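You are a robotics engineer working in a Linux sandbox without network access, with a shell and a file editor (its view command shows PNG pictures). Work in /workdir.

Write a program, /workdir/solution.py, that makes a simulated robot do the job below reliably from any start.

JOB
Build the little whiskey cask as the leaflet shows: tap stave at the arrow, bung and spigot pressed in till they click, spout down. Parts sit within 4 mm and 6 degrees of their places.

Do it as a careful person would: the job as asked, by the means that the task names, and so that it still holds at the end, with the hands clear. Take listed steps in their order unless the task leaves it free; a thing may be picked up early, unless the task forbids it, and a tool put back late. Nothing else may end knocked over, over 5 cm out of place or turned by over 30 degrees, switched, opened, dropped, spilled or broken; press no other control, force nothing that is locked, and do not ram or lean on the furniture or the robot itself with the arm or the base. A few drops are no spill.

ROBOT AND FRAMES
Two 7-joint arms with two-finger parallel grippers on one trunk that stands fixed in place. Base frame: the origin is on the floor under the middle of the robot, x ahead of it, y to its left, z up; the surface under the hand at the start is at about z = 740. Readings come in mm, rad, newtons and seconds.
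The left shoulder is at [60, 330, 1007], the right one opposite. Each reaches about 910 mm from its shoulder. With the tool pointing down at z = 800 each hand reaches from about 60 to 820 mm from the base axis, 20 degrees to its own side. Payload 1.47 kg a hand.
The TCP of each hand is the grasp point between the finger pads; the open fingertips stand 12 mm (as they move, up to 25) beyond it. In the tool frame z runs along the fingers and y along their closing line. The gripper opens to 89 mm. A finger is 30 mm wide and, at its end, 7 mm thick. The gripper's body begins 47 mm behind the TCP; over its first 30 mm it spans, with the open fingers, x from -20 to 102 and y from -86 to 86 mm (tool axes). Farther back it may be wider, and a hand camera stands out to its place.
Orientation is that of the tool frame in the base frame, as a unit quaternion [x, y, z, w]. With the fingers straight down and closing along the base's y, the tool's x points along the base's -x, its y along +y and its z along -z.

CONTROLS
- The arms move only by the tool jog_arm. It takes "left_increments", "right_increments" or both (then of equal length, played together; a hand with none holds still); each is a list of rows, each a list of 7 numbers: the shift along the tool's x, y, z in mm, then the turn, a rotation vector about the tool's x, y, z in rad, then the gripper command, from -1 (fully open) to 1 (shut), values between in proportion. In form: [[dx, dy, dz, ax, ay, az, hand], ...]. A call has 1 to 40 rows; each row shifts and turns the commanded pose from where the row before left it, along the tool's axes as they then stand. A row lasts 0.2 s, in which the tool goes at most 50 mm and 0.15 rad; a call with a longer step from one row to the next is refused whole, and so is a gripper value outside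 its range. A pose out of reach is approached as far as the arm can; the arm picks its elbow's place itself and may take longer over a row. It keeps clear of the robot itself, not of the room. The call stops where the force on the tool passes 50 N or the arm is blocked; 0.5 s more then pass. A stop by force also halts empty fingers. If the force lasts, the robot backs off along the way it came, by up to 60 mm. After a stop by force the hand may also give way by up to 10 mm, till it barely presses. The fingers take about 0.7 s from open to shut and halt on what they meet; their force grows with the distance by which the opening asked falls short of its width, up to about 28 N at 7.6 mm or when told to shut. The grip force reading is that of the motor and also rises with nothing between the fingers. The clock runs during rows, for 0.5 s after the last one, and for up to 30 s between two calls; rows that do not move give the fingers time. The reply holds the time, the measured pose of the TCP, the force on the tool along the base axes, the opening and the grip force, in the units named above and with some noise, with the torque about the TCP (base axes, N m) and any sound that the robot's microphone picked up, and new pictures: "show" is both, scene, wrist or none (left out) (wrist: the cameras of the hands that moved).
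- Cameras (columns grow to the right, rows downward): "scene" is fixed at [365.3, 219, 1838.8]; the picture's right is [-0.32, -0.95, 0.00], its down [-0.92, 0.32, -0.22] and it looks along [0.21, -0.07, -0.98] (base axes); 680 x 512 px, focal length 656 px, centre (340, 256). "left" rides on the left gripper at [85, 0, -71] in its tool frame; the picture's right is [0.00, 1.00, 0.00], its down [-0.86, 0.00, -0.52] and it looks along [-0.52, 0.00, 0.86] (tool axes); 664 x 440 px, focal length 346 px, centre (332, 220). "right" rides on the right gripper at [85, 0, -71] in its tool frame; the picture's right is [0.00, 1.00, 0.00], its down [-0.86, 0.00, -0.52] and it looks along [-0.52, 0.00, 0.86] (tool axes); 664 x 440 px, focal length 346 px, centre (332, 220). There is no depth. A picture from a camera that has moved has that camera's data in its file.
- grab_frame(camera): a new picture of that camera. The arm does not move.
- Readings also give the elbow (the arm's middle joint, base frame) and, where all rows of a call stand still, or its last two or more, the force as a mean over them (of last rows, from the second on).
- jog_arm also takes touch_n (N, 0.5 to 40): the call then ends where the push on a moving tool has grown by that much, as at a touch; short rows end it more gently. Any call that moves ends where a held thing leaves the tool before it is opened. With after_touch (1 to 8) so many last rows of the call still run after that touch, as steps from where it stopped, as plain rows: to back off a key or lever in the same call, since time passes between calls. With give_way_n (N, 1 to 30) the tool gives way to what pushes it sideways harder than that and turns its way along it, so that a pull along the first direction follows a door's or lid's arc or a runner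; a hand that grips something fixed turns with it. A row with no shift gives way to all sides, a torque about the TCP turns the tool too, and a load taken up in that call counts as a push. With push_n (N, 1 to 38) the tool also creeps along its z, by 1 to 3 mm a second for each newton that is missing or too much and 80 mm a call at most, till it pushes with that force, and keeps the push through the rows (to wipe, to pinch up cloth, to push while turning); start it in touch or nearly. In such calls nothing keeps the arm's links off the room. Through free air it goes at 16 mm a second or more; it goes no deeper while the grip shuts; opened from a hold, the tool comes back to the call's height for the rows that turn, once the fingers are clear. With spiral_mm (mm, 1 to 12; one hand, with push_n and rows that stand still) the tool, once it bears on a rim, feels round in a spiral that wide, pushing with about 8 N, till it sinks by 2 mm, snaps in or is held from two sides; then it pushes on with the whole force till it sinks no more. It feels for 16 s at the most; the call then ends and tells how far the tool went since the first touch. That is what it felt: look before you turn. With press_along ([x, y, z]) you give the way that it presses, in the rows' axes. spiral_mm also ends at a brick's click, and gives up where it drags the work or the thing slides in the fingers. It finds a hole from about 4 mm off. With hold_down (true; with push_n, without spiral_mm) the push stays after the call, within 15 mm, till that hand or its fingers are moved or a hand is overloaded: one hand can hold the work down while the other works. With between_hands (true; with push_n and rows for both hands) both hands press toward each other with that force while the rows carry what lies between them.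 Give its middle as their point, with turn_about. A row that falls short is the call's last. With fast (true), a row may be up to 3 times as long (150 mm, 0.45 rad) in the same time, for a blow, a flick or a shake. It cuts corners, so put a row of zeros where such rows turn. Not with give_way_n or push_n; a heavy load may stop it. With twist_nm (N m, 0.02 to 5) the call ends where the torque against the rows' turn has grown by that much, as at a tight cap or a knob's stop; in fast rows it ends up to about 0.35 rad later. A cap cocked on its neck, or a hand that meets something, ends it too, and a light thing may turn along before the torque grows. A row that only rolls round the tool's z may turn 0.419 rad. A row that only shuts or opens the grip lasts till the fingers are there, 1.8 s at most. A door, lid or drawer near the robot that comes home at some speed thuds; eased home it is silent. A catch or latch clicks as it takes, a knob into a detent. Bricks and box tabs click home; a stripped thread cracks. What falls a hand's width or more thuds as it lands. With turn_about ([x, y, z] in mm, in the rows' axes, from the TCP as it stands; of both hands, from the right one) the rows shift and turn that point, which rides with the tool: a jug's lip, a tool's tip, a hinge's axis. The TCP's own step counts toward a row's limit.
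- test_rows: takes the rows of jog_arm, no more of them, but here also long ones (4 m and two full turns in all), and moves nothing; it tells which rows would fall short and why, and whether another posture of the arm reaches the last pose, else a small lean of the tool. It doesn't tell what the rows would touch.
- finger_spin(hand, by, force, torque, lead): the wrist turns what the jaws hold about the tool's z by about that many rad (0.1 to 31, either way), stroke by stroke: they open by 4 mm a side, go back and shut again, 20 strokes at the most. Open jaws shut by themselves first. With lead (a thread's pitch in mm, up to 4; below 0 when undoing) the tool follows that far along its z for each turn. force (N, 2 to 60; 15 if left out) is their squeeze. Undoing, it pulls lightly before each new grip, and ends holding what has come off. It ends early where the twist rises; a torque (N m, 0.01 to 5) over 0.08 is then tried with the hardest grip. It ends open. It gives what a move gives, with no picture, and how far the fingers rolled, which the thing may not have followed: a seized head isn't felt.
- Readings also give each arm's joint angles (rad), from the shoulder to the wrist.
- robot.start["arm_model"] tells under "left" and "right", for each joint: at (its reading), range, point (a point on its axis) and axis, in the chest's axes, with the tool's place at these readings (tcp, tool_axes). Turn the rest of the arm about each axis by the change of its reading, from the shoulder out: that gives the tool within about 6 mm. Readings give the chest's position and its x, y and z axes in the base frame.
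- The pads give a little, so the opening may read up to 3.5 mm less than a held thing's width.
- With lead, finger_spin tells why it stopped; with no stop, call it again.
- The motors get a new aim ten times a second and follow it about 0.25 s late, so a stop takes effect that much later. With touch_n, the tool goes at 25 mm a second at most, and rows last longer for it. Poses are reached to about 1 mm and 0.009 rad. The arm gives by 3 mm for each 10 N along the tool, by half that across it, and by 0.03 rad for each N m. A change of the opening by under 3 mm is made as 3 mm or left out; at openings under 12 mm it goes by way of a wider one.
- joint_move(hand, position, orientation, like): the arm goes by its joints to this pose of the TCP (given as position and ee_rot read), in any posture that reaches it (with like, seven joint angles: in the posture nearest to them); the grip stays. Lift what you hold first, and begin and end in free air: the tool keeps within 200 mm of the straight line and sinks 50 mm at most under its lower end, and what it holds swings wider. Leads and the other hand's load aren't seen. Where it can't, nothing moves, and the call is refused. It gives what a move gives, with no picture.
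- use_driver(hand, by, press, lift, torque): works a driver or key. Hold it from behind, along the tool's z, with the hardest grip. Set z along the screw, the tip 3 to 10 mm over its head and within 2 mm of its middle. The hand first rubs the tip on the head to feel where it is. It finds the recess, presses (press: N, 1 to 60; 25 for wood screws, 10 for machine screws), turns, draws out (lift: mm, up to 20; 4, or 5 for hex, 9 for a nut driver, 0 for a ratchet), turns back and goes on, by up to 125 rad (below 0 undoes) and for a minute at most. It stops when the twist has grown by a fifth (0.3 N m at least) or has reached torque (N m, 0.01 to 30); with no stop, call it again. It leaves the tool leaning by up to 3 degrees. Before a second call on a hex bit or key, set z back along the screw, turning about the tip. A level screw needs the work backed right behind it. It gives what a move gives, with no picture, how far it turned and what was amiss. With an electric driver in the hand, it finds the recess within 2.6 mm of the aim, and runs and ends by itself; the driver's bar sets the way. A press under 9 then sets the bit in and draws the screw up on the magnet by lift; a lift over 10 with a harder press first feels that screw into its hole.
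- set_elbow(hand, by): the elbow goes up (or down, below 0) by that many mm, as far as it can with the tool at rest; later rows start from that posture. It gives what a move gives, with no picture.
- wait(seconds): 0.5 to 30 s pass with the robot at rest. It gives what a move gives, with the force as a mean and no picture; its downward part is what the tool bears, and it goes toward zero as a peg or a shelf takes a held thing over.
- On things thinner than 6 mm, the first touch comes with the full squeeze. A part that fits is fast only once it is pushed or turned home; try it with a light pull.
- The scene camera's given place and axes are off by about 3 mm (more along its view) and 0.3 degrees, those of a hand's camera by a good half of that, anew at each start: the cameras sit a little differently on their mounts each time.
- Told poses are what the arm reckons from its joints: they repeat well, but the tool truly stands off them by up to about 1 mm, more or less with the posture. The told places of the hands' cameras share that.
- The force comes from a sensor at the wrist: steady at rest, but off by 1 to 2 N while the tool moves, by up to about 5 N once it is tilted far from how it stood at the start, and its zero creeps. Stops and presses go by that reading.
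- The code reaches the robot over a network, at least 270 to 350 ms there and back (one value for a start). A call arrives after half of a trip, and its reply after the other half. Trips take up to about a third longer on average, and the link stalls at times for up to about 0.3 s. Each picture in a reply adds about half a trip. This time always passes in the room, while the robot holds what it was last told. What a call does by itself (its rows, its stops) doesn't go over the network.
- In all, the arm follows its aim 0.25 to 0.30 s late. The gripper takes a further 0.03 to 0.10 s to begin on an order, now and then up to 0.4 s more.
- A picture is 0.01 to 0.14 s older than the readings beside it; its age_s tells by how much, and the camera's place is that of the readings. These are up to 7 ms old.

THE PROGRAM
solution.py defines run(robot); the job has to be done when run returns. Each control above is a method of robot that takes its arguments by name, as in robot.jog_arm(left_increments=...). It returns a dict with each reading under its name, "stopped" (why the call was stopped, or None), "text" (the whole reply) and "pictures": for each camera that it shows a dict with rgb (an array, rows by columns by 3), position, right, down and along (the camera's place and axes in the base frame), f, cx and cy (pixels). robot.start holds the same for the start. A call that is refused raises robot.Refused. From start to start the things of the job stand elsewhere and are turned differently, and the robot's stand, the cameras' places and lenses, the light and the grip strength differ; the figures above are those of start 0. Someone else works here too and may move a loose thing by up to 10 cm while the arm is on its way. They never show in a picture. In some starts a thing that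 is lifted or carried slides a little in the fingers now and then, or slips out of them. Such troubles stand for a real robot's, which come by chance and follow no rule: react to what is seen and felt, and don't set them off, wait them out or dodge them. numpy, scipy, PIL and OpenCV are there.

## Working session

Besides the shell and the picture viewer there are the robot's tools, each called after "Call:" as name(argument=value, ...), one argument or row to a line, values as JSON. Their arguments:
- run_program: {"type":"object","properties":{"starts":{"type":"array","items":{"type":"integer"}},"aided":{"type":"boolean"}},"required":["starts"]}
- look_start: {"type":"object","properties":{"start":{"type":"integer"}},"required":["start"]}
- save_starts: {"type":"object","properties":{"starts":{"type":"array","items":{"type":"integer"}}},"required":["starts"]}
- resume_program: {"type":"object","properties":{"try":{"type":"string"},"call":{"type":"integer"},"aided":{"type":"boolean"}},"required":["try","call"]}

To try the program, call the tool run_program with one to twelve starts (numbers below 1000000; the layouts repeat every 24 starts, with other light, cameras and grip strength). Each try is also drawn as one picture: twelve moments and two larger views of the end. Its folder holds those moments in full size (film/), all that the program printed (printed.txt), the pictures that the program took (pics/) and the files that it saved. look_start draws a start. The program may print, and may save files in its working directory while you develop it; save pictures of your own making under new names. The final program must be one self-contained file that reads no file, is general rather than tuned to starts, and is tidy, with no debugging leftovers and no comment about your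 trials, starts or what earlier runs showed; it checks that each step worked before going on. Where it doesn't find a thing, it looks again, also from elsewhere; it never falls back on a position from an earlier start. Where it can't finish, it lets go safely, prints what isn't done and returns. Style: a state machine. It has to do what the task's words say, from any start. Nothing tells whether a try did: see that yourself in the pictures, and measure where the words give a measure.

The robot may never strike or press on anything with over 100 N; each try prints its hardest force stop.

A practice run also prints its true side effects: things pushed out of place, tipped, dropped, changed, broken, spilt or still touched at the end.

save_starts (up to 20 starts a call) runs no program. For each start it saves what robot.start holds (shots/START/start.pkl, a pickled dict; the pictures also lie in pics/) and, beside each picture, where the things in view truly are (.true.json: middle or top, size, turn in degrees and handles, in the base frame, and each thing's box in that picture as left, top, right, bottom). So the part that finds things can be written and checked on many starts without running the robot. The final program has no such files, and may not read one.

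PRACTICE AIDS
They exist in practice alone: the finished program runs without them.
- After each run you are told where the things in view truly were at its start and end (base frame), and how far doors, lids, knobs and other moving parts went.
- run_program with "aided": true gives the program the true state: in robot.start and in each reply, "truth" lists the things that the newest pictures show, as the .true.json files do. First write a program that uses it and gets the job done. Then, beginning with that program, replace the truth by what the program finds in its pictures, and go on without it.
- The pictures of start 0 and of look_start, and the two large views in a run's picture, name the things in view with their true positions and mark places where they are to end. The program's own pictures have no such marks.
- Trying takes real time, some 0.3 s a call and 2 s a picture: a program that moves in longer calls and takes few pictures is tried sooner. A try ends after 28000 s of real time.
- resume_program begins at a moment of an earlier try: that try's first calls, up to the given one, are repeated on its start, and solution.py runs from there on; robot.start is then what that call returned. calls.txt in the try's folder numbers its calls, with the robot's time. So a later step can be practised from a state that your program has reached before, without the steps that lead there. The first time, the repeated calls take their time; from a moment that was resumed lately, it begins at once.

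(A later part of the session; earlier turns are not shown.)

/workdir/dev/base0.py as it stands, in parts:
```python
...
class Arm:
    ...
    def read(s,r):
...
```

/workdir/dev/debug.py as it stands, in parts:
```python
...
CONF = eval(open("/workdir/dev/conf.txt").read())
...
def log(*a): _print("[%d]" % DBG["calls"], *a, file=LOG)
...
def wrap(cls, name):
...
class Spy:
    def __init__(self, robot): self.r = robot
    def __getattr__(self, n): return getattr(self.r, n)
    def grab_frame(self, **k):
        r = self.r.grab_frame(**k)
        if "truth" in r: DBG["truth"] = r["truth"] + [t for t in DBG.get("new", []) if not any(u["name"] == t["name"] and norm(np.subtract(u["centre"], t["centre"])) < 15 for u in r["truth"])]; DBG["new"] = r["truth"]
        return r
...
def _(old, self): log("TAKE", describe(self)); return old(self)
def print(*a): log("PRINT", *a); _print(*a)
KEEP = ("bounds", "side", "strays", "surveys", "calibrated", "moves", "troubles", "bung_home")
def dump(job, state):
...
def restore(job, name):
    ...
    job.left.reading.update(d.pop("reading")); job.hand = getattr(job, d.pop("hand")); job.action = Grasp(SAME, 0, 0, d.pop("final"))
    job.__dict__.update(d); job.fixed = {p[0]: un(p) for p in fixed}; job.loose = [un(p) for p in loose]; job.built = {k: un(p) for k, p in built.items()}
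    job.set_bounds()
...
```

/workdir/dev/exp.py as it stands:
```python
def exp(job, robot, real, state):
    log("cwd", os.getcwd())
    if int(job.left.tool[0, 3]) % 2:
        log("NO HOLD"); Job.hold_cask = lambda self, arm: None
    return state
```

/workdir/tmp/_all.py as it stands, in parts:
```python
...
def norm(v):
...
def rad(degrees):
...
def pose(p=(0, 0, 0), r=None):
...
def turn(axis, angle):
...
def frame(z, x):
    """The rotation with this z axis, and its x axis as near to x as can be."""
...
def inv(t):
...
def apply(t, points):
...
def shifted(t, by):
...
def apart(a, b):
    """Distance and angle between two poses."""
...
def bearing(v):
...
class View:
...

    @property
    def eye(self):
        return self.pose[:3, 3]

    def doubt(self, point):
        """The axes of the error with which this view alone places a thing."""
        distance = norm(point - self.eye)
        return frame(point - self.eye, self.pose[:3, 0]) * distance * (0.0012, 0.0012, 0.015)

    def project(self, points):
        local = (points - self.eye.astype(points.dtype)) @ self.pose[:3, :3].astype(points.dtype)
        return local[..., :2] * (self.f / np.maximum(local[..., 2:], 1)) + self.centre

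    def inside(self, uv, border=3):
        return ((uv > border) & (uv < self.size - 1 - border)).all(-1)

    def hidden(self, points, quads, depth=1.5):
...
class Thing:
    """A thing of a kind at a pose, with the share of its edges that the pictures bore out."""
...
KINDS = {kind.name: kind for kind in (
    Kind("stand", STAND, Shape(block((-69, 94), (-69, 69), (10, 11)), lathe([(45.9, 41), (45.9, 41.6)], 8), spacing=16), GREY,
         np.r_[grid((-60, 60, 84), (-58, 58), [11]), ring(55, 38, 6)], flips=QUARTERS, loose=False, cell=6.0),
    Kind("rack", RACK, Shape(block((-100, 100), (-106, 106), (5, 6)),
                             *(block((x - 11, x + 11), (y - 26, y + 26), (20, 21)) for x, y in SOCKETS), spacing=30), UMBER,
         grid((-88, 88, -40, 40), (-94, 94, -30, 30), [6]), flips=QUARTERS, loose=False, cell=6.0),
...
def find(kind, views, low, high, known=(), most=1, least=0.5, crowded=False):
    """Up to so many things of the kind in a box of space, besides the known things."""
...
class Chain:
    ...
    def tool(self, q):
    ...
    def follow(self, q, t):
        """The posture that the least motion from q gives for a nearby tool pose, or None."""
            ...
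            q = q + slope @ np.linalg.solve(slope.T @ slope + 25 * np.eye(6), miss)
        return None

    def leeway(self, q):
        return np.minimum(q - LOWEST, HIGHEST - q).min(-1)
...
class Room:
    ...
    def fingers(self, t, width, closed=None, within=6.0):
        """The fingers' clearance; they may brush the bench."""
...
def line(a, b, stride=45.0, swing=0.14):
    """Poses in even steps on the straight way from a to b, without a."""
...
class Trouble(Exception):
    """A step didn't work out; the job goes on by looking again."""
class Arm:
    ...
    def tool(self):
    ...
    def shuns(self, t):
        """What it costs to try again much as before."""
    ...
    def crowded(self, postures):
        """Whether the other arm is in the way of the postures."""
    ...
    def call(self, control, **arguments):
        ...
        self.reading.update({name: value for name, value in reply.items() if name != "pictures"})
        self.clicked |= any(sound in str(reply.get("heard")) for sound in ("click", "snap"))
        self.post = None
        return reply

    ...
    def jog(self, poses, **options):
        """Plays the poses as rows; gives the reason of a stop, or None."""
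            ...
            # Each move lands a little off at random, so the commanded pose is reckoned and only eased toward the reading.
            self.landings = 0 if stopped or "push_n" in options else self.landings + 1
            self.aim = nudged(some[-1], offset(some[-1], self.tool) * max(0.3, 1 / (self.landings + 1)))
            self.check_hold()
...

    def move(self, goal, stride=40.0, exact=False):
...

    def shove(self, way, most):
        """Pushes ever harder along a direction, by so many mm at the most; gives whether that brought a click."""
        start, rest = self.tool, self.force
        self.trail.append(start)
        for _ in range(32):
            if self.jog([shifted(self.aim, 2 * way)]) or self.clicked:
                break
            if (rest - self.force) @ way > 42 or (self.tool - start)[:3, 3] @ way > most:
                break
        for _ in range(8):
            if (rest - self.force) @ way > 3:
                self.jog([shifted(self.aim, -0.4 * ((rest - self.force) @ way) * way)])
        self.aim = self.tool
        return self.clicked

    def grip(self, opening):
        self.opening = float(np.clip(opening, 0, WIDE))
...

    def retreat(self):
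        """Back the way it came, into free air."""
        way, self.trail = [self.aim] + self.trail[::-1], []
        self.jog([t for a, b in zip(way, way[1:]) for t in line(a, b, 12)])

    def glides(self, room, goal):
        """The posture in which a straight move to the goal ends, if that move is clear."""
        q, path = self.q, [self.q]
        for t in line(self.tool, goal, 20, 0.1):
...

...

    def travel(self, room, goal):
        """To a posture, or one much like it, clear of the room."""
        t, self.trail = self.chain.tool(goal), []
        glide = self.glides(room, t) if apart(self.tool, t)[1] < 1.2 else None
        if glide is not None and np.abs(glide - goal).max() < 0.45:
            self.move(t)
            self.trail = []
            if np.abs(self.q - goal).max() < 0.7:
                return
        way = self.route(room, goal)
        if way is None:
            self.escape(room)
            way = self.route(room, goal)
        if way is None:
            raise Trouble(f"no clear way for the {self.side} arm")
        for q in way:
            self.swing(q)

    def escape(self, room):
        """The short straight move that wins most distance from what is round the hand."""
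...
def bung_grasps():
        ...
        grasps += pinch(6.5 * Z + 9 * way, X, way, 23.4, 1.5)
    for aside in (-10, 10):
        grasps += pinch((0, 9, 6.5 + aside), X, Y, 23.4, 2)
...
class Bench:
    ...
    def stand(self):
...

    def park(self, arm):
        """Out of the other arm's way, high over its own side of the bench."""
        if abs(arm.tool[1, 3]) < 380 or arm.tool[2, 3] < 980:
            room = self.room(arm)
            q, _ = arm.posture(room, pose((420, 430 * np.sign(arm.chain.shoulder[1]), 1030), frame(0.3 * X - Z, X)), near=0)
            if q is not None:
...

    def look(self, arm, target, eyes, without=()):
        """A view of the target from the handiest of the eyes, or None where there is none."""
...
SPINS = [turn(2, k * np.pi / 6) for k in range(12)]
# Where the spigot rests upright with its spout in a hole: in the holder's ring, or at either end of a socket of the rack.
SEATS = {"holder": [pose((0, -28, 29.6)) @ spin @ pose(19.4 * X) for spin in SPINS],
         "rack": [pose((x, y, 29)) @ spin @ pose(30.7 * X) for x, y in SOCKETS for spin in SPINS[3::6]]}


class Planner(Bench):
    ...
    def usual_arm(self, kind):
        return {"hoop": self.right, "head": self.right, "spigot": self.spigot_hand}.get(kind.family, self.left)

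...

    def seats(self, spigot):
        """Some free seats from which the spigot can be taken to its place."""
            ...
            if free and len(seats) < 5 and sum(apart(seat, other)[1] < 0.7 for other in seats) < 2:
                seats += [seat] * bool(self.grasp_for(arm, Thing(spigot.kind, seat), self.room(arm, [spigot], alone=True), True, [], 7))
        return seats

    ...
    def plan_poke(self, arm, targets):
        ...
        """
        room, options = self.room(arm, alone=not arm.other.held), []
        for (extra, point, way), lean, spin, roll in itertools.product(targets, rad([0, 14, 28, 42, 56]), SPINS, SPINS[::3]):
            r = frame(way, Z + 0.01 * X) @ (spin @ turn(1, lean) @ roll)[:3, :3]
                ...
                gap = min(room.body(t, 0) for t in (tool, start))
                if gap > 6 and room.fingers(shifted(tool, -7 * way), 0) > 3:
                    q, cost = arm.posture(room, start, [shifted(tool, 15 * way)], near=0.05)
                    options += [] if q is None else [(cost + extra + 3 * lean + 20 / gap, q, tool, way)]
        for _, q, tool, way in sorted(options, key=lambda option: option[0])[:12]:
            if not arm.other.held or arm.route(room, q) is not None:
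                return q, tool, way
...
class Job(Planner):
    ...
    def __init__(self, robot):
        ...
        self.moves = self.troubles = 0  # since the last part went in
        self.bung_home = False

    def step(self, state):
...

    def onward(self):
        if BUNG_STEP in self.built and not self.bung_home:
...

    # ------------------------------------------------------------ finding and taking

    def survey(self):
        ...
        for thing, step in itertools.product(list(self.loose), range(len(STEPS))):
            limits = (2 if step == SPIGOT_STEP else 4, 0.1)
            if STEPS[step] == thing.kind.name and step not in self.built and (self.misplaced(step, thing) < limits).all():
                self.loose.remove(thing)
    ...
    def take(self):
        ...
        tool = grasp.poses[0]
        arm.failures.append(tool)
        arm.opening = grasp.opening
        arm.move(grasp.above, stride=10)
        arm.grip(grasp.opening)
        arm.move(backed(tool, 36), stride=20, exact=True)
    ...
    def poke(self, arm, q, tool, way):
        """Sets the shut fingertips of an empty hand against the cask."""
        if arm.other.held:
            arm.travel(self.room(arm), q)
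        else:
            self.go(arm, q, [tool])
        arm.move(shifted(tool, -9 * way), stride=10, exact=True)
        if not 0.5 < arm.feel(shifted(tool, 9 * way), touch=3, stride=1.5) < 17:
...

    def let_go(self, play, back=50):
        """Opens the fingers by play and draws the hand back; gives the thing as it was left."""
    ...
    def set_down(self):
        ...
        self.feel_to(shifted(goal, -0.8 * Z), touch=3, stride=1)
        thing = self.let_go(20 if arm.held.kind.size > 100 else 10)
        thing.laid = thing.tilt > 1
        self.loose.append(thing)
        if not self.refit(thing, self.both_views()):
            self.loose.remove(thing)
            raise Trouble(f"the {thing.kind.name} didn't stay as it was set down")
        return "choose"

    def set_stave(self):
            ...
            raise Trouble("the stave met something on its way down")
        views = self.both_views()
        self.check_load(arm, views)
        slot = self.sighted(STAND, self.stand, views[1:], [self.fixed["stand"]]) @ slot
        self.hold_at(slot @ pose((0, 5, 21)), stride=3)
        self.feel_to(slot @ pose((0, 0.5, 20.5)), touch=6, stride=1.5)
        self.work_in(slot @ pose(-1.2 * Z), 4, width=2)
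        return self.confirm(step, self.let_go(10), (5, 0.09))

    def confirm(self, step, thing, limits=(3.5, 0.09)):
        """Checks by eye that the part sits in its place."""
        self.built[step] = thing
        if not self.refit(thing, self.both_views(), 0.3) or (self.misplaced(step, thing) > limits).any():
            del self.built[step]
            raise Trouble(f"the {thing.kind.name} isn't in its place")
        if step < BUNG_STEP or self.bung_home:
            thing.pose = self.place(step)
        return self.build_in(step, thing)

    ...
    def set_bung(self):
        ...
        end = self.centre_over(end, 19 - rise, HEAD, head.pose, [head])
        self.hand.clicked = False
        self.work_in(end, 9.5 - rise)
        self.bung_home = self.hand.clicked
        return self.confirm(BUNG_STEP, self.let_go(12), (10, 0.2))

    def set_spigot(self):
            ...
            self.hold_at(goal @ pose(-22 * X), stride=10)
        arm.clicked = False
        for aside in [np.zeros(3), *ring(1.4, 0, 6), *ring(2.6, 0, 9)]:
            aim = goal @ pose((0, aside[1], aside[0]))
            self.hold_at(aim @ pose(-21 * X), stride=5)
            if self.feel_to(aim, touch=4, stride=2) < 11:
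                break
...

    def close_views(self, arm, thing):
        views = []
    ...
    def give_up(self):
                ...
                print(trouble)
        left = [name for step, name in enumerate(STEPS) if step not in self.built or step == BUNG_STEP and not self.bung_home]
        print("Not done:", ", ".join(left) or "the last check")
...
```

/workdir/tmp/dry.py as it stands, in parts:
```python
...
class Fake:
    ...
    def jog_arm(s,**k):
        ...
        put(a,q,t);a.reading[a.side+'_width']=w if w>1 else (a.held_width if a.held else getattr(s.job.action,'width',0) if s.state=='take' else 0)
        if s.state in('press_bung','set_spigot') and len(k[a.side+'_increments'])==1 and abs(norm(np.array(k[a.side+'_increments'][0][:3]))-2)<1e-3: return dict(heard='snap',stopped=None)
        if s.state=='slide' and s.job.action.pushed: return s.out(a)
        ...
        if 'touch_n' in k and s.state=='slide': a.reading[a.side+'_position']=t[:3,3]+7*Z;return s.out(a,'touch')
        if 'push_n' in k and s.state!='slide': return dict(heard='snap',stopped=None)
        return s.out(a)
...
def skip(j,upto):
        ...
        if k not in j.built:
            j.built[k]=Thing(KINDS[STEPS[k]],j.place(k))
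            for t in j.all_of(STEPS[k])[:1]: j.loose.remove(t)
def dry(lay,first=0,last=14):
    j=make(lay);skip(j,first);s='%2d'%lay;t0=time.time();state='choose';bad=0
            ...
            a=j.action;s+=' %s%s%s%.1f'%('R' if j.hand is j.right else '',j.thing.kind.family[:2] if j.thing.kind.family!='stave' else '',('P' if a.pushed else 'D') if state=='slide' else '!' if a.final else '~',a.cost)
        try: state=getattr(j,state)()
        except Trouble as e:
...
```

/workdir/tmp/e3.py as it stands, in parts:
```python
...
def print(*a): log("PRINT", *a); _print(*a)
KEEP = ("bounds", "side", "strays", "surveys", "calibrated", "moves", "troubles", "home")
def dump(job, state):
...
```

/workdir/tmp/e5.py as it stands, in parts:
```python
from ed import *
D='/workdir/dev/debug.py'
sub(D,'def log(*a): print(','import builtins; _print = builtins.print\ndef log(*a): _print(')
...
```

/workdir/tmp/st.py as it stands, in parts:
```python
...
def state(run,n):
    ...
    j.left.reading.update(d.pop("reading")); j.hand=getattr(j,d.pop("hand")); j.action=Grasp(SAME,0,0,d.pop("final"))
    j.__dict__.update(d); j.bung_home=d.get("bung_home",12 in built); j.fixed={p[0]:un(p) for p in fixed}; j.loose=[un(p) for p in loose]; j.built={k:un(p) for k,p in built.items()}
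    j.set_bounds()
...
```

```bash
cd /workdir; grep "camera\|CONFIRM" runs/023_start352/log.txt | head -5 | cut -c1-220; ls runs/023_start352 | grep -v "pkl\|jpg" | head; grep -o '"name": "[a-z ]*stand[a-z ]*"[^}]*' shots/16/pics/*scene*.true.json | head -2 | cut -c1-200; grep -n "def seen_fingers" -A12 src/20_view.py
```

```text
[29] camera left [ 1.7 -0.3  0.1 -0.9 -0.4 -2.3] told [ 0.2 -0.9  0.8 -0.1  0.2 -0. ] stand [566.98  63.97 740.  ] 177.18696106395552
[36] camera right [-0.6  0.5 -0.7 -3.4  4.5  3.1] told [ 0.4 -0.3  0.8  0.   0.1 -0.1] stand [565.74  64.61 740.  ] 176.8927618882183
[194] CONFIRM 0 ok ERR [0.3 0.8 0.5] stand ERR [-0.6  1.9 -0.2]
[228] CONFIRM 1 ok ERR [-1.1  1.9  0.5] stand ERR [-0.6  1.9 -0.2]
[294] CONFIRM 2 ok ERR [-1.7  2.1  0.5] stand ERR [-0.6  1.9 -0.2]
calls.txt
film
film.png
log.txt
pics
printed.txt
solution.py
"name": "cask stand", "centre": [555.0, 66.0, 761.0], "size": [140.0, 165.0, 42.0], "yaw": -93.0, "tilt": 0, "foot_top_z": [740.0, 782.0], "box": [315, 204, 389, 291]
206:def seen_fingers(views, tool):
207-    """The shift of the open fingers that suits their edges in the pictures best."""
208-    def merit(shift):
209-        return sum(v.agreement(FINGERS, v.told @ pose(shift) @ tool, s) for v, s in zip(views, shown))
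210-
211-    shown, best = [v.shown_edges(FINGERS, v.told @ tool, bare=True) for v in views], np.zeros(3)
212-    for across, along in ((np.linspace(-3, 3, 13), (-2, 0, 2)), ((-0.3, 0, 0.3), (-0.7, 0, 0.7))):
213-        best = max(best + grid(across, across, along), key=merit)
214-    return inv(tool) @ pose(best) @ tool
215-
216-
217-def calibrate(shape, t, views, mount, screens, slack=FLAT, tool=None):
218-    """Finds how a hand's camera sits on its mount from views of one thing; gives the thing's pose, the mount and their merit.
```

```bash
cd /workdir; cp -r src tmp/src_023b; grep -n "^def find" -A32 src/30_find.py; grep -n "\.travel(" src/*.py | cut -c1-140; grep -n "def settled" -A22 src/30_find.py
```

```text
331:def find(kind, views, low, high, known=(), most=1, least=0.5, crowded=False):
332-    """Up to so many things of the kind in a box of space, besides the known things."""
333-    random = np.random.default_rng(len(known) + len(views))
334-    hull = Hull(kind, views, low, high, known, crowded)
335-    found, misses = [], 0
336-    while len(found) < most and misses < 3 and len(hull.points) > 3:
337-        others = list(known) + found
338-        tried = [refined(kind, t, views, quads_of(others)) for t in likely_poses(kind, views, hull, random, 6 + 2 * (most - len(found)))]
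339-        before = len(found)
340-        tried.sort(key=lambda thing: -thing.score)
341-        for thing in tried:
342-            others = list(known) + found
343-            if len(found) == most or thing.score < 0.75 * max(least, tried[0].score):
344-                break
345-            if not any(overlap(thing, other) for other in others if other.kind.loose):
346-                thing = settled(kind, thing.pose, views, quads_of(others))
347-                if thing.score > least and not any(overlap(thing, other) for other in others if other.kind.loose):
348-                    found.append(thing)
349-        misses += len(found) == before
350-        hull.explain(kind, views, list(known) + found)
351-    return found
352-
353-
src/70_bench.py:87:                arm.travel(room, q)
src/70_bench.py:96:        arm.travel(self.room(arm), q)
src/70_bench.py:104:        arm.travel(room, q)
src/70_bench.py:233:                    arm.travel(room, q)
src/80_job.py:215:            arm.travel(self.room(arm), q)
308:def settled(kind, t, views, screens, tint=0.0):
309-    """The best fit near t, whichever way round; a weak one is tried again from poses around it."""
310-    best = max((refined(kind, t @ flip, views, screens, tint=tint) for flip in kind.flips), key=lambda thing: thing.score)
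311-    random = np.random.default_rng(0)
312-    for k in range(12 * kind.loose):
313-        if best.score > 0.66:
314-            break
315-        jolt = nudged(SAME, random.normal(size=6) * (1.5, 1.5, 1.5, 0.03, 0.03, 0.2))
316-        thing = refined(kind, best.pose @ kind.flips[k % len(kind.flips)] @ jolt, views, screens, tint=tint)
317-        if thing.score > best.score:
318-            best = thing
319-    if kind.family == "hoop" and best.tilt > np.pi / 2:
320-        best.pose = best.pose @ pose(kind.box[1, 2] * Z) @ turn(0, np.pi)
321-    if kind.round and np.sin(best.tilt) > 0.25:
322-        best.pose = pose(best.pose[:3, 3], frame(best.pose[:3, 2], np.cross(Z, best.pose[:3, 2])))
323-    return best
324-
325-
326-def overlap(a, b):
327-    """Whether two things would take up the same room."""
328-    return (norm(a.core[:, None] - b.core).min(1) < 9).sum() > 2 or norm(a.middle - b.middle) < 9
329-
330-
```

```bash
cd /workdir; diff -rq src tmp/src_023b && echo same
```

```text
same
```

```bash
cd /workdir/tmp; cat > e1.py <<'P'
from ed import *
# ---- arm
sub('50_move','''    @property
    def load(self):''','''    @property
    def busy(self):
        """Whether the hand holds something or is down among the things, so that it can't make way."""
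        return bool(self.held or self.trail)

    @property
    def load(self):''')
sub('50_move','''        self.clicked |= any(sound in str(reply.get("heard")) for sound in ("click", "snap"))
''','''        if any(sound in str(reply.get("heard")) for sound in ("click", "snap")):
            self.clicked = self.other.clicked = True
''')
sub('50_move','''            self.landings = 0 if stopped or "push_n" in options else self.landings + 1
''','''            astray = stopped or "push_n" in options or apart(self.tool, some[-1])[0] > 3
            self.landings = 0 if astray else self.landings + 1
''')
between('50_move','    def shove(','    def grip(','''    def shove(self, way, most):
        """Pushes ever harder along a direction, by so many mm at the most, and gives way to what pushes it aside."""
        start, rest = self.tool, self.force
        self.trail.append(start)
        for _ in range(32):
            felt = self.force - rest
            if self.clicked or -felt @ way > 42 or (self.tool - start)[:3, 3] @ way > most:
                break
            if self.jog([shifted(self.aim, 2 * way + np.clip(0.3 * (felt - way * (felt @ way)), -1.5, 1.5))]):
                break
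        for _ in range(8):
            if norm(self.force - rest) > 3.5:
                self.jog([shifted(self.aim, 0.35 * (self.force - rest))])
        self.aim = self.tool

''')
between('50_move','    def retreat(','    def glides(','''    def retreat(self):
        """Back the way it came, into free air."""
        way, self.trail = [self.aim] + self.trail[::-1], []
        stopped = self.jog([t for a, b in zip(way, way[1:]) for t in line(a, b, 12)])
        if len(way) > 1 and not stopped and apart(self.tool, way[-1])[0] > 4:  # the arm's give under a push took up some of the way
            self.jog(line(self.aim, way[-1], 12))

''')
between('50_move','    def travel(','    def escape(','''    def travel(self, room, goal):
        """To a posture, or one much like it, clear of the room; gives whether there was a way."""
        t, self.trail = self.chain.tool(goal), []
        glide = self.glides(room, t) if apart(self.tool, t)[1] < 1.2 else None
        if glide is not None and np.abs(glide - goal).max() < 0.45:
            self.move(t)
            self.trail = []
            if np.abs(self.q - goal).max() < 0.7:
                return True
        way = self.route(room, goal)
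        if way is None:
            self.escape(room)
            way = self.route(room, goal)
        for q in way or []:
            self.swing(q)
        return way is not None

''')
# ---- bench
between('70_bench','    def park(','    def look(','''    def berth(self, arm):
        """A posture out of the other arm's way, high over the arm's own side of the bench; None if it is there, or there is none."""
        if abs(arm.tool[1, 3]) > 380 and arm.tool[2, 3] > 980:
            return None
        return arm.posture(self.room(arm), pose((420, 430 * np.sign(arm.chain.shoulder[1]), 1030), frame(0.3 * X - Z, X)), near=0)[0]

    def bring(self, arm, q):
        """To a posture; where no way is clear, the other arm goes aside first."""
        if not arm.travel(self.room(arm), q):
            berth = None if arm.other.busy else self.berth(arm.other)
            if berth is None or not arm.other.travel(self.room(arm.other), berth) or not arm.travel(self.room(arm), q):
                raise Trouble(f"no clear way for the {arm.side} arm")

    def park(self, arm):
        berth = self.berth(arm)
        if berth is not None:
            self.bring(arm, berth)

    def go(self, arm, q, onward=()):
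        """To a posture; the other arm makes way for that and for the onward tool poses, if it can."""
        postures = [q]
        for t in [step for a, b in zip([arm.chain.tool(q), *onward], onward) for step in line(a, b)]:
            postures += [posture for posture in [arm.chain.follow(postures[-1], t)] if posture is not None]
        if not arm.other.busy and arm.crowded(postures + list(np.linspace(arm.q, q, 6)[1:])):
            self.park(arm.other)
        self.bring(arm, q)

''')
sub('70_bench','''        room = self.room(arm)
        q = arm.viewpoint(room, self.room''','''        q = arm.viewpoint(self.room(arm), self.room''')
sub('70_bench','''            return None
        arm.travel(room, q)
''','''            return None
        self.bring(arm, q)
''')
sub('70_bench','''                    arm.travel(room, q)
''','''                    self.bring(arm, q)
''')
# ---- planner
sub('75_plan','''    def __init__(self, robot):
        super().__init__(robot)
        self.spigot_hand = self.left

''','')
sub('75_plan','''        return {"hoop": self.right, "head": self.right, "spigot": self.spigot_hand}.get(kind.family, self.left)''','''        return self.right if kind.family in ("hoop", "head") else self.left''')
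sub('75_plan','''self.room(arm, alone=not arm.other.held), []''','''self.room(arm, alone=not arm.other.busy), []''')
sub('75_plan','''rad([0, 14, 28, 42, 56]), SPINS''','''rad([0, 14, 28, 42, 56, 72]), SPINS''')
sub('75_plan','''room.fingers(shifted(tool, -7 * way), 0) > 3:''','''room.fingers(shifted(tool, -7 * way), 0) > 3:''')
sub('75_plan','''if not arm.other.held or arm.route''','''if not arm.other.busy or arm.route''')
# ---- job
sub('80_job','''        self.bung_home = False
''','''        self.home = {BUNG_STEP: False, SPIGOT_STEP: False}  # whether these have clicked
''')
between('80_job','    def onward(','    # ------------------------------------------------------------ finding','''    @property
    def unpressed(self):
        """The steps whose parts are in their holes but haven't clicked."""
        return [step for step, home in self.home.items() if step in self.built and not home]

    def onward(self):
        return "push_home" if self.unpressed else "inspect" if self.due is None else "choose"

    def build_in(self, step, thing):
        self.built[step] = thing
        if step not in self.unpressed:
            thing.pose = self.place(step)
            self.moves = self.troubles = 0
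        return self.onward()

''')
sub('80_job','''            limits = (2 if step == SPIGOT_STEP else 4, 0.1)
''','''            limits = (10 if step in self.home else 4, 0.1)
''')
sub('80_job','''        if arm.other.held:
            arm.travel(self.room(arm), q)
        else:
            self.go(arm, q, [tool])
''','''        self.go(arm, q, [tool])
''')
sub('80_job','''    def let_go(self''','''    def hold_cask(self, arm):
        """Has an empty hand hold the cask against a push from the side; gives whether it can."""
        arm.grip(0)
        hold = self.plan_hold(arm)
        if hold is not None:
            self.poke(arm, *hold)
            for force in (12, 22, 32) if hold[2] @ Z < -0.5 else ():
                arm.press(-Z, force, hold_down=True)
        return hold is not None

    def let_go(self''')
sub('80_job','''        if step < BUNG_STEP or self.bung_home:
            thing.pose = self.place(step)
''','')
sub('80_job','''        self.bung_home = self.hand.clicked
''','''        self.home[BUNG_STEP] = self.hand.clicked
''')
between('80_job','''            if self.feel_to(aim, touch=4, stride=2) < 11:''','    def close_views(','''            short = self.feel_to(aim, touch=4, stride=2)
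            if short < 11:
                break
        else:
            raise Trouble("the spigot doesn't find its hole")
        if not arm.clicked and self.hold_cask(arm.other):
            arm.shove(goal[:3, 0], short + 4)
        self.home[SPIGOT_STEP] = arm.clicked
        spigot = self.let_go(10)
        arm.other.retreat()
        spigot.pose = self.place(SPIGOT_STEP)
        return self.build_in(SPIGOT_STEP, spigot) if self.home[SPIGOT_STEP] else self.confirm(SPIGOT_STEP, spigot, (10, 0.2))

    def push_home(self):
        """Pushes the bung or the spigot in with the fingertips till it clicks; one that won't is taken out and set anew."""
        step = self.unpressed[0]
        part, way = self.built[step], -Z if step == BUNG_STEP else self.place(step)[:3, 0]
        if self.troubles and (not self.refit(part, self.close_views(self.hand, part), 0.3) or self.misplaced(step, part)[0] > 16):
            del self.built[step]
            raise Trouble(f"the {part.kind.name} is no longer in its hole")
        self.hand.clicked = self.hand.other.clicked = False
        for arm in (self.hand, self.hand.other):
            arm.grip(0)
            push = self.plan_poke(arm, [(0, apply(part.pose, 15 * Z if step == BUNG_STEP else -27 * X), way)])
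            if push is not None:
                self.poke(arm, *push)
                if step == BUNG_STEP or self.hold_cask(arm.other):
                    arm.shove(way, 16)
                    part.pose = shifted(part.pose, way * (way @ (arm.tool - push[1])[:3, 3]))
                    break
                arm.retreat()
        arm.retreat()
        arm.other.retreat()
        if not arm.clicked:
            print(f"push_home: the {part.kind.name} doesn't click")
            self.loose.append(self.built.pop(step))
            return "choose"
        self.home[step] = True
        return self.build_in(step, part)

''')
sub('80_job','''if step not in self.built or step == BUNG_STEP and not self.bung_home]''','''if step not in self.built or step in self.unpressed]''')
sub('80_job','''        if not self.refit(thing, self.both_views()):
            self.loose.remove(thing)
            raise Trouble(f"the {thing.kind.name} didn't stay as it was set down")
        return "choose"
''','''        views = self.both_views()
        return "choose" if self.refit(thing, views) else self.seek(thing, views)

    def seek(self, thing, views):
        """Looks closely round the place where a thing should be, as it may have tipped or rolled."""
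        views = views + self.close_views(self.hand, thing)
        self.loose.remove(thing)
        reach = thing.kind.size / 2 + 50
        found = find(thing.kind, views, np.maximum(thing.middle - reach, BENCH_LOW), thing.middle + reach, self.things, 1, 0.5, True)
        if not found:
            raise Trouble(f"the {thing.kind.name} isn't where it should be")
        found[0].laid = thing.laid
        self.loose += found
        return "choose"
''')
sub('/workdir/dev/debug.py','"troubles", "bung_home")','"troubles", "home")')
sub('/workdir/dev/debug.py','''    job.__dict__.update(d); job.fixed''','''    if "home" not in d: d["home"] = {12: d.pop("bung_home"), 13: 13 in built}
    job.__dict__.update(d); job.fixed''')
sub('/workdir/tmp/st.py','''j.bung_home=d.get("bung_home",12 in built);''','''j.home=d.get("home",{12:d.get("bung_home",12 in built),13:13 in built});''')
s=open('dry.py').read()
s=s.replace("'press_bung'","'push_home'").replace("if state=='push_home': j.bung_home=True","if state=='push_home': j.home[j.unpressed[0]]=True")
s=s.replace("            j.built[k]=Thing(KINDS[STEPS[k]],j.place(k))\n","            j.built[k]=Thing(KINDS[STEPS[k]],j.place(k))\n            if k in j.home: j.home[k]=True\n")
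s=s.replace("if s.state in('push_home','set_spigot') and len(","if s.state in('push_home',os.environ.get('SH','set_spigot')) and len(")
s=s.replace("        try: state=getattr","        if state=='push_home': s+=' push'\n        try: state=getattr")
open('dry.py','w').write(s)
P
python3 e1.py; grep -n "laid" ../src/*.py | cut -c1-150; cat lib.py | head -20; cat ../dev/build.py
```

```text
../src/30_find.py:54:        self.laid = False  # whether the robot has laid it down where it is
../src/75_plan.py:72:            if gap > norm(corners[:, :2]).max() + 10 and not (angle and thing.laid):
../src/80_job.py:252:        thing.laid = thing.tilt > 1
../src/80_job.py:265:        found[0].laid = thing.laid
import sys,time,pickle,glob
sys.path.insert(0,'/workdir/dev')
import build
open('/workdir/tmp/_all.py','w').write(build.source())
from _all import *
from data import *
np.set_printoptions(precision=2,suppress=True,linewidth=170)
def draw(v,rgb,items,sc=2,gam=0.7,crop=None,screens=None):
    im=cv2.resize((255*(rgb[...,::-1]/255.)**gam).astype(np.uint8),None,fx=sc,fy=sc,interpolation=cv2.INTER_CUBIC);U=[]
    cols=[(0,255,0),(255,0,255),(255,255,0),(0,0,255),(255,0,0),(0,255,255),(255,255,255),(128,255,128)]
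    for n,(shape,t) in enumerate(items):
        k,w=v.shown_edges(shape,t,screens);P=apply(t,shape.points[k]);T=shape.tangents[k]@t[:3,:3].T*0.8
        a=(v.project(P-T)+.5)*sc-.5;b=(v.project(P+T)+.5)*sc-.5;U.append(a)
        for p,q in zip(a,b): cv2.line(im,tuple(np.round(p*8).astype(int).tolist()),tuple(np.round(q*8).astype(int).tolist()),cols[n%8],1,cv2.LINE_AA,3)
    if crop is not None and len(np.concatenate(U)):
        U=np.concatenate(U);lo=np.maximum(U.min(0)-crop,0).astype(int);hi=(U.max(0)+crop).astype(int);im=im[lo[1]:hi[1],lo[0]:hi[0]]
    return im
def shape_fit(make,x0,obs,sig,its=6,slack=FREE):
    """obs: list of (views,t); fits shape parameters with a free pose for each"""
    x=np.array(x0,float);T=[t for _,t in obs]
import glob,sys
def source(upto='99'):
    return ''.join(open(f).read() for f in sorted(glob.glob('/workdir/src/[0-9]*.py')) if f.split('/')[-1][:2]<=upto)
if __name__=='__main__':
    s=source().rstrip('\n')+'\n'
    for f in sys.argv[1:]: s+='\n\n'+open(f).read().replace('eval(open("/workdir/dev/conf.txt").read())',open('/workdir/dev/conf.txt').read().strip())
    open('/workdir/solution.py','w').write(s); print(len(s.splitlines()),'lines')
```

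```bash
cd /workdir/tmp; cat > e2.py <<'P'
from ed import *
sub('80_job','''        self.hand.clicked = self.hand.other.clicked = False
        for arm in''','''        for arm in''')
sub('80_job','''        arm.failures.append(tool)
        arm.opening = grasp.opening
''','''        arm.failures.append(tool)
        arm.clicked = arm.other.clicked = False
        arm.opening = grasp.opening
''')
sub('80_job','''        self.hand.clicked = False
        self.work_in(end, 9.5 - rise)''','''        self.work_in(end, 9.5 - rise)''')
sub('80_job','''        arm.clicked = False
        for aside in''','''        for aside in''')
between('80_job','''        if not arm.clicked:
            print(f"push_home''','    def close_views(','''        if not arm.clicked and self.troubles < 2:
            raise Trouble(f"the {part.kind.name} doesn't click")
        if not arm.clicked and (step == SPIGOT_STEP or self.misplaced(step, part)[0] > 2):
            self.loose.append(self.built.pop(step))
            return "choose"
        self.home[step] = True
        return self.build_in(step, part)

''')
sub('80_job','''                    arm.shove(way, 16)
''','''                    arm.failures.append(push[1])
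                    arm.shove(way, 16)
''')
sub('75_plan','''[(cost + extra + 3 * lean + 20 / gap, q, tool, way)]''','''[(cost + extra + 3 * lean + 20 / gap + arm.shuns(tool), q, tool, way)]''')
P
python3 e2.py; (SH=none python3 dry.py 13 14 0 5 15 2 3 4 > o1.txt 2>&1 &  SH=none python3 dry.py 13 14 7 23 8 9 12 14 > o2.txt 2>&1; wait); cat o1.txt o2.txt | cut -c1-300
```

```text
 0 sp~3.5 sp!2.0 16s 40 calls
 5 sp~4.4 sp!2.3 push 26s 52 calls
15 sp~3.4 sp!1.8 16s 39 calls
 2 sp~3.7 sp!2.6 22s 38 calls
 3 sp~4.0 sp!2.0 15s 40 calls
 4 sp~3.8 sp!2.0 17s 39 calls
 7 sp!3.4 11s 23 calls
23 sp~3.6 sp!3.1 24s 40 calls
 8 sp~4.0 sp!2.0 18s 40 calls
 9 sp~3.8 sp!2.6 21s 41 calls
12 sp~4.3 sp!2.0 17s 39 calls
14 sp~5.1 sp!2.1 18s 38 calls
```

```bash
cd /workdir/tmp; sed -i "s/if 'push_n' in k and s.state!='slide': return/if 'push_n' in k and s.state=='set_bung': return/" dry.py; (SH=none python3 dry.py 13 14 0 5 15 2 3 4 > o1.txt 2>&1 &  SH=none python3 dry.py 13 14 7 23 8 9 12 14 > o2.txt 2>&1; wait); cat o1.txt o2.txt | cut -c1-300; cd ..; for r in runs/023_*; do bash tmp/sm.sh $(basename $r) | tr '\n' ' ' | sed 's/.*=>12//' | cut -c1-420; echo; done
```

```text
 0 sp~3.5 sp!2.0 push 22s 60 calls
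 5 sp~4.4 sp!2.3 push 28s 55 calls
15 sp~3.4 sp!1.8 push 22s 60 calls
 2 sp~3.7 sp!2.6 push 28s 58 calls
 3 sp~4.0 sp!2.0 push 21s 62 calls
 4 sp~3.8 sp!2.0 push 26s 59 calls
 7 sp!3.4 push 18s 43 calls
23 sp~3.6 sp!3.1 push [push_home: the spigot doesn't click ] 25s 48 calls
 8 sp~4.0 sp!2.0 push 26s 61 calls
 9 sp~3.8 sp!2.6 push 28s 62 calls
12 sp~4.3 sp!2.0 push 23s 61 calls
14 sp~5.1 sp!2.1 push 24s 58 calls
 1000:Lspigot(675,107 t14 c3)~   [1010] take: the spigot doesn't come free  1041:Lspigot(676,105 c4)~   [1071] choose: no spigot can be taken  1099:Lspigot(630,480 t55 c2)   [1141] inspect: no clear way for the left arm   [1141] survey: no clear way for the left arm   [1141] survey: no clear way for the left arm   [1141] survey: no clear way for the left arm   [1141] survey: no clear way for the left arm   [1141] sur

 735:Lspigot(727,81 c3)~   [760] set_down: the spigot didn't stay as it was set down  789:Lspigot(653,392 t53 c3)   [850] The cask is built.   [850] END done built 14 real 1746 

 944:Lspigot(752,114 c6)~   [967] set_down: the spigot didn't stay as it was set down  996:Lspigot(585,436 t53 c2) 1030:Rspigot(622,10 c1)   [1086] The cask is built.   [1086] END done built 14 real 2449 

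 1330:Lspigot(766,120 c3)   [1383] The cask is built.   [1383] END done built 14 real 3077 

 1260:Lspigot(725,122 c3)~   [1284] set_down: the spigot didn't stay as it was set down  1313:Lspigot(654,393 t54 c2)   [1369] The cask is built.   [1369] END done built 14 real 2720 

 1025:Lspigot(762,175 c2)   [1084] The cask is built.   [1084] END done built 14 real 2165 

 942:Lspigot(757,73 c4)~   [967] choose: no spigot can be taken  996:Lspigot(650,345 t52 c2)   [1049] set_spigot: the spigot doesn't click   [1094] set_spigot: the spigot doesn't click   [1117] set_down: the spigot didn't stay as it was set down  1146:Lspigot(653,345 t53 c2)   [1204] set_spigot: the spigot doesn't click   [1226] set_down: the spigot didn't stay as it was set down  1255:Lspigot(652,344 t55 c2)   [1306

 1205:Lspigot(758,68 c2)   [1312] set_spigot: the spigot doesn't click   [1384] set_spigot: the spigot doesn't click   [1386] set_spigot: there is no way on with the spigot as it is held   [1407] choose: no spigot can be taken  [1432 stand moved [-1.4 -3.7 -0 -0 0 -0.3]] 1436:Lspigot(651,391 t55 c2) [1449 stand moved [2.6 4.7 -0 0 0 0.3]]   [1449] set_spigot: the stand has moved   [1467] choose: no spigot can be take
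```

```bash
cd /workdir/tmp; cat > t1.py <<'P'
from st import *
for run in ['023_start%d'%n for n in (336,338,341,346,349,352)]:
    seen=[]
    for n in states(run):
        if n<700: continue
        j,st=state(run,n)
        for t in j.all_of('spigot'):
            if 0.8<t.tilt<1.1 and not any(norm(t.pose[:3,3]-s)<0.3 for s in seen):
                seen.append(t.pose[:3,3]); R=j.fixed['rack'].pose
                seat=min((R@s for s in SEATS['rack']),key=lambda s:np.dot(apart(s,t.pose),(1,20)))
                rel=inv(seat)@t.pose
                print(run[-3:],n,'%.2f'%t.score,rel[:3,3].round(1),np.degrees(Rotation.from_matrix(rel[:3,:3]).as_rotvec()).round(0))
j=make(23);skip(j,14);j.loose=[]
print(j.stand[:3,3],np.degrees(bearing(j.stand[:3,0])))
for arm in (j.left,j.right):
    p=j.place(13);r=j.plan_poke(arm,[(0,apply(p,-27*X),p[:3,0])]);print(arm.side,r and (r[1][:3,3],r[1][:3,2],r[1][:3,1]))
P
python3 t1.py; grep -n "SOCKETS" ../src/10_shapes.py; sed -n '/^SOCKETS/,/^HOLDER/p' ../src/10_shapes.py | head -20
```

```text
336 1095 0.63 [  8.3   1.4 -13.1] [ 0. 54. -2.]
338 785 0.63 [  8.3  -2.  -13. ] [ 1. 55. -0.]
341 992 0.68 [  8.2   1.8 -13. ] [-0. 55.  1.]
346 1309 0.71 [  8.2  -1.1 -13. ] [-0. 55. -1.]
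349 992 0.68 [  8.5   0.6 -12.9] [-0. 56. -0.]
349 1142 0.58 [  8.5  -1.9 -12.9] [-1. 55. -1.]
349 1354 0.67 [  9.    0.3 -13. ] [ 1. 54.  2.]
349 1455 0.67 [  8.6  -0.7 -13. ] [ 0. 55.  2.]
352 1432 0.65 [  8.4  -0.4 -13. ] [-0. 55.  1.]
352 1492 0.63 [  8.7  -0.4 -13. ] [ 1. 55. -0.]
352 1618 0.59 [  8.3  -0.5 -13. ] [-0. 55. -0.]
352 1675 0.57 [  8.3   0.  -12.9] [ 0. 56. -0.]
[563.74 105.16 739.98] -4.266720152695466
left None
right None
94:SOCKETS = [(x, y) for x in (-80, 0, 80) for y in (-72, 0, 72) if (x, y) != (80, -72)]
95:RACK = Shape(block((-100, 100), (-106, 106), (0, 6)), *(socket(x, y) for x, y in SOCKETS), spacing=7)
SOCKETS = [(x, y) for x in (-80, 0, 80) for y in (-72, 0, 72) if (x, y) != (80, -72)]
RACK = Shape(block((-100, 100), (-106, 106), (0, 6)), *(socket(x, y) for x, y in SOCKETS), spacing=7)
HOLDER = Shape(block((-29.5, 29.5), (-49.5, 49.5), (0, 5)), lathe([(13.9, 5), (13.9, 22), (8.5, 22), (8.5, 5)], 20) - 28 * Y,
```

```bash
cd /workdir/tmp; cat > e3.py <<'P'
from ed import *
sub('75_plan','rad([0, 14, 28, 42, 56, 72])','rad([0, 14, 28, 42, 56, 72, 86])')
sub('75_plan','''# Where the spigot rests upright with its spout in a hole: in the holder's ring, or at either end of a socket of the rack.
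''','''# Where the spigot can be set with its spout in a hole: in the holder's ring, or at either end of a socket of the rack.
''')
sub('75_plan','''for spin in SPINS[3::6]]}
''','''for spin in SPINS[3::6]]}
TIPPED = pose((8.4, 0, -13)) @ turn(1, 0.96)  # from such a seat in a socket, its shank sinks in
''')
sub('75_plan','''    def seats(self, spigot):''','''    def at_rest(self, kind, t):
        """How a thing comes to lie that is let go at a pose."""
        racked = "rack" in self.fixed and np.abs(apply(inv(self.fixed["rack"].pose), t[:3, 3])[:2]).max() < 110
        return Thing(kind, t @ TIPPED if kind.family == "spigot" and racked else t)

    def seats(self, spigot):''')
sub('75_plan','''                seats += [seat] * bool(self.grasp_for(arm, Thing(spigot.kind, seat), self.room(arm, [spigot], alone=True), True, [], 7))
''','''                room = self.room(arm, [spigot], alone=True)
                seats += [seat] * bool(self.grasp_for(arm, self.at_rest(spigot.kind, seat), room, True, [], 7))
''')
sub('80_job','''        thing = self.let_go(20 if arm.held.kind.size > 100 else 10)
        thing.laid''','''        kind = arm.held.kind
        thing = self.at_rest(kind, self.let_go(20 if kind.size > 100 else 10).pose)
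        thing.laid''')
P
python3 e3.py; sed -n 44,60p ../src/30_find.py; (SH=none python3 dry.py 13 14 0 5 15 2 3 4 1 6 10 11 13 16 > o1.txt 2>&1 &  SH=none python3 dry.py 13 14 7 23 8 9 12 14 17 18 19 20 21 22 > o2.txt 2>&1; wait); cat o1.txt o2.txt | cut -c1-200
```

```text
    def tree(self):
        return cKDTree(self.skin)


class Thing:
    """A thing of a kind at a pose, with the share of its edges that the pictures bore out."""

    def __init__(self, kind, t, score=0.0):
        self.kind, self.pose, self.score = kind, t, score
        self.laid = False  # whether the robot has laid it down where it is

    @property
    def middle(self):
        return apply(self.pose, self.kind.box.mean(0))

    @property
 0 sp~3.5 sp!3.0 push 24s 62 calls
 5 sp~4.4 sp!2.6 push 27s 56 calls
15 sp~3.4 sp!2.3 push 23s 59 calls
 2 sp~3.7 sp!3.1 push 34s 60 calls
 3 sp~4.0 sp!2.6 push 19s 61 calls
 4 sp~3.8 sp!2.8 push 24s 60 calls
 1 sp~4.6 sp!2.3 push 24s 62 calls
 6 sp~5.9 sp!2.5 push 22s 59 calls
10 sp~3.9 sp!2.8 push 22s 61 calls
11 sp!2.7 push 15s 46 calls
13 sp~3.9 sp!2.4 push 24s 62 calls
16 sp!2.5 push 17s 45 calls
 7 sp!3.4 push 18s 43 calls
23 sp~3.6 sp!3.8 push 29s 64 calls
 8 sp~4.0 sp!2.5 push 24s 60 calls
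 9 sp~3.8 sp!2.6 push 62s 62 calls
12 sp~4.3 sp!2.6 push 23s 60 calls
14 sp~5.1 sp!2.3 push 27s 60 calls
17 sp~4.2 sp!2.4 push 21s 60 calls
18 sp!2.9 push 15s 46 calls
19 sp~3.8 sp!2.6 push 25s 59 calls
20 sp~3.7 sp!2.5 push 27s 63 calls
21 sp!2.4 push 16s 45 calls
22 sp~7.6 sp!2.7 push 18s 64 calls
```

```bash
cd /workdir; python3 - <<'P'
import sys; sys.path.insert(0,'tmp')
from ed import *
sub('/workdir/dev/debug.py','''def print(*a): log("PRINT"''','''@wrap(Job, "hold_cask")
def _(old, self, arm):
    if CONF.get("poke") and arm.other.held: return False
    ok = old(self, arm); log("hold", arm.side, ok); return ok
@wrap(Job, "poke")
def _(old, self, arm, q, tool, way):
    log("poke", arm.side, tool[:3, 3].round(), "along", tool[:3, 2], "way", way); return old(self, arm, q, tool, way)
@wrap(Job, "seek")
def _(old, self, thing, views):
    log("PRINT seek", thing.kind.name); return old(self, thing, views)
def print(*a): log("PRINT"''')
P
echo 'dict(poke=True)' > dev/conf.txt; python3 dev/build.py dev/debug.py; python3 -c "import ast;ast.parse(open('solution.py').read())"; cd tmp; timeout 500 python3 dry.py 0 14 3 2>&1 | cut -c1-400; du -sh ../runs; df -h /workdir | tail -1
```

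```text
2835 lines
 3 ~4.6 !1.7 !1.5 !1.9 ~4.1 !2.0 ~4.3 !2.0 ~5.4 !1.9 ~13.0 ~5.2 !1.6 D0.2 ~6.0 !1.6 - Rho!1.8 Rho!1.5 Rhe!2.1 bu~7.0 bu!3.1 push sp~4.1 sp!2.6 80s 432 calls
7.9G	../runs
/dev/vda        252G  9.5G   72G  12% /
```

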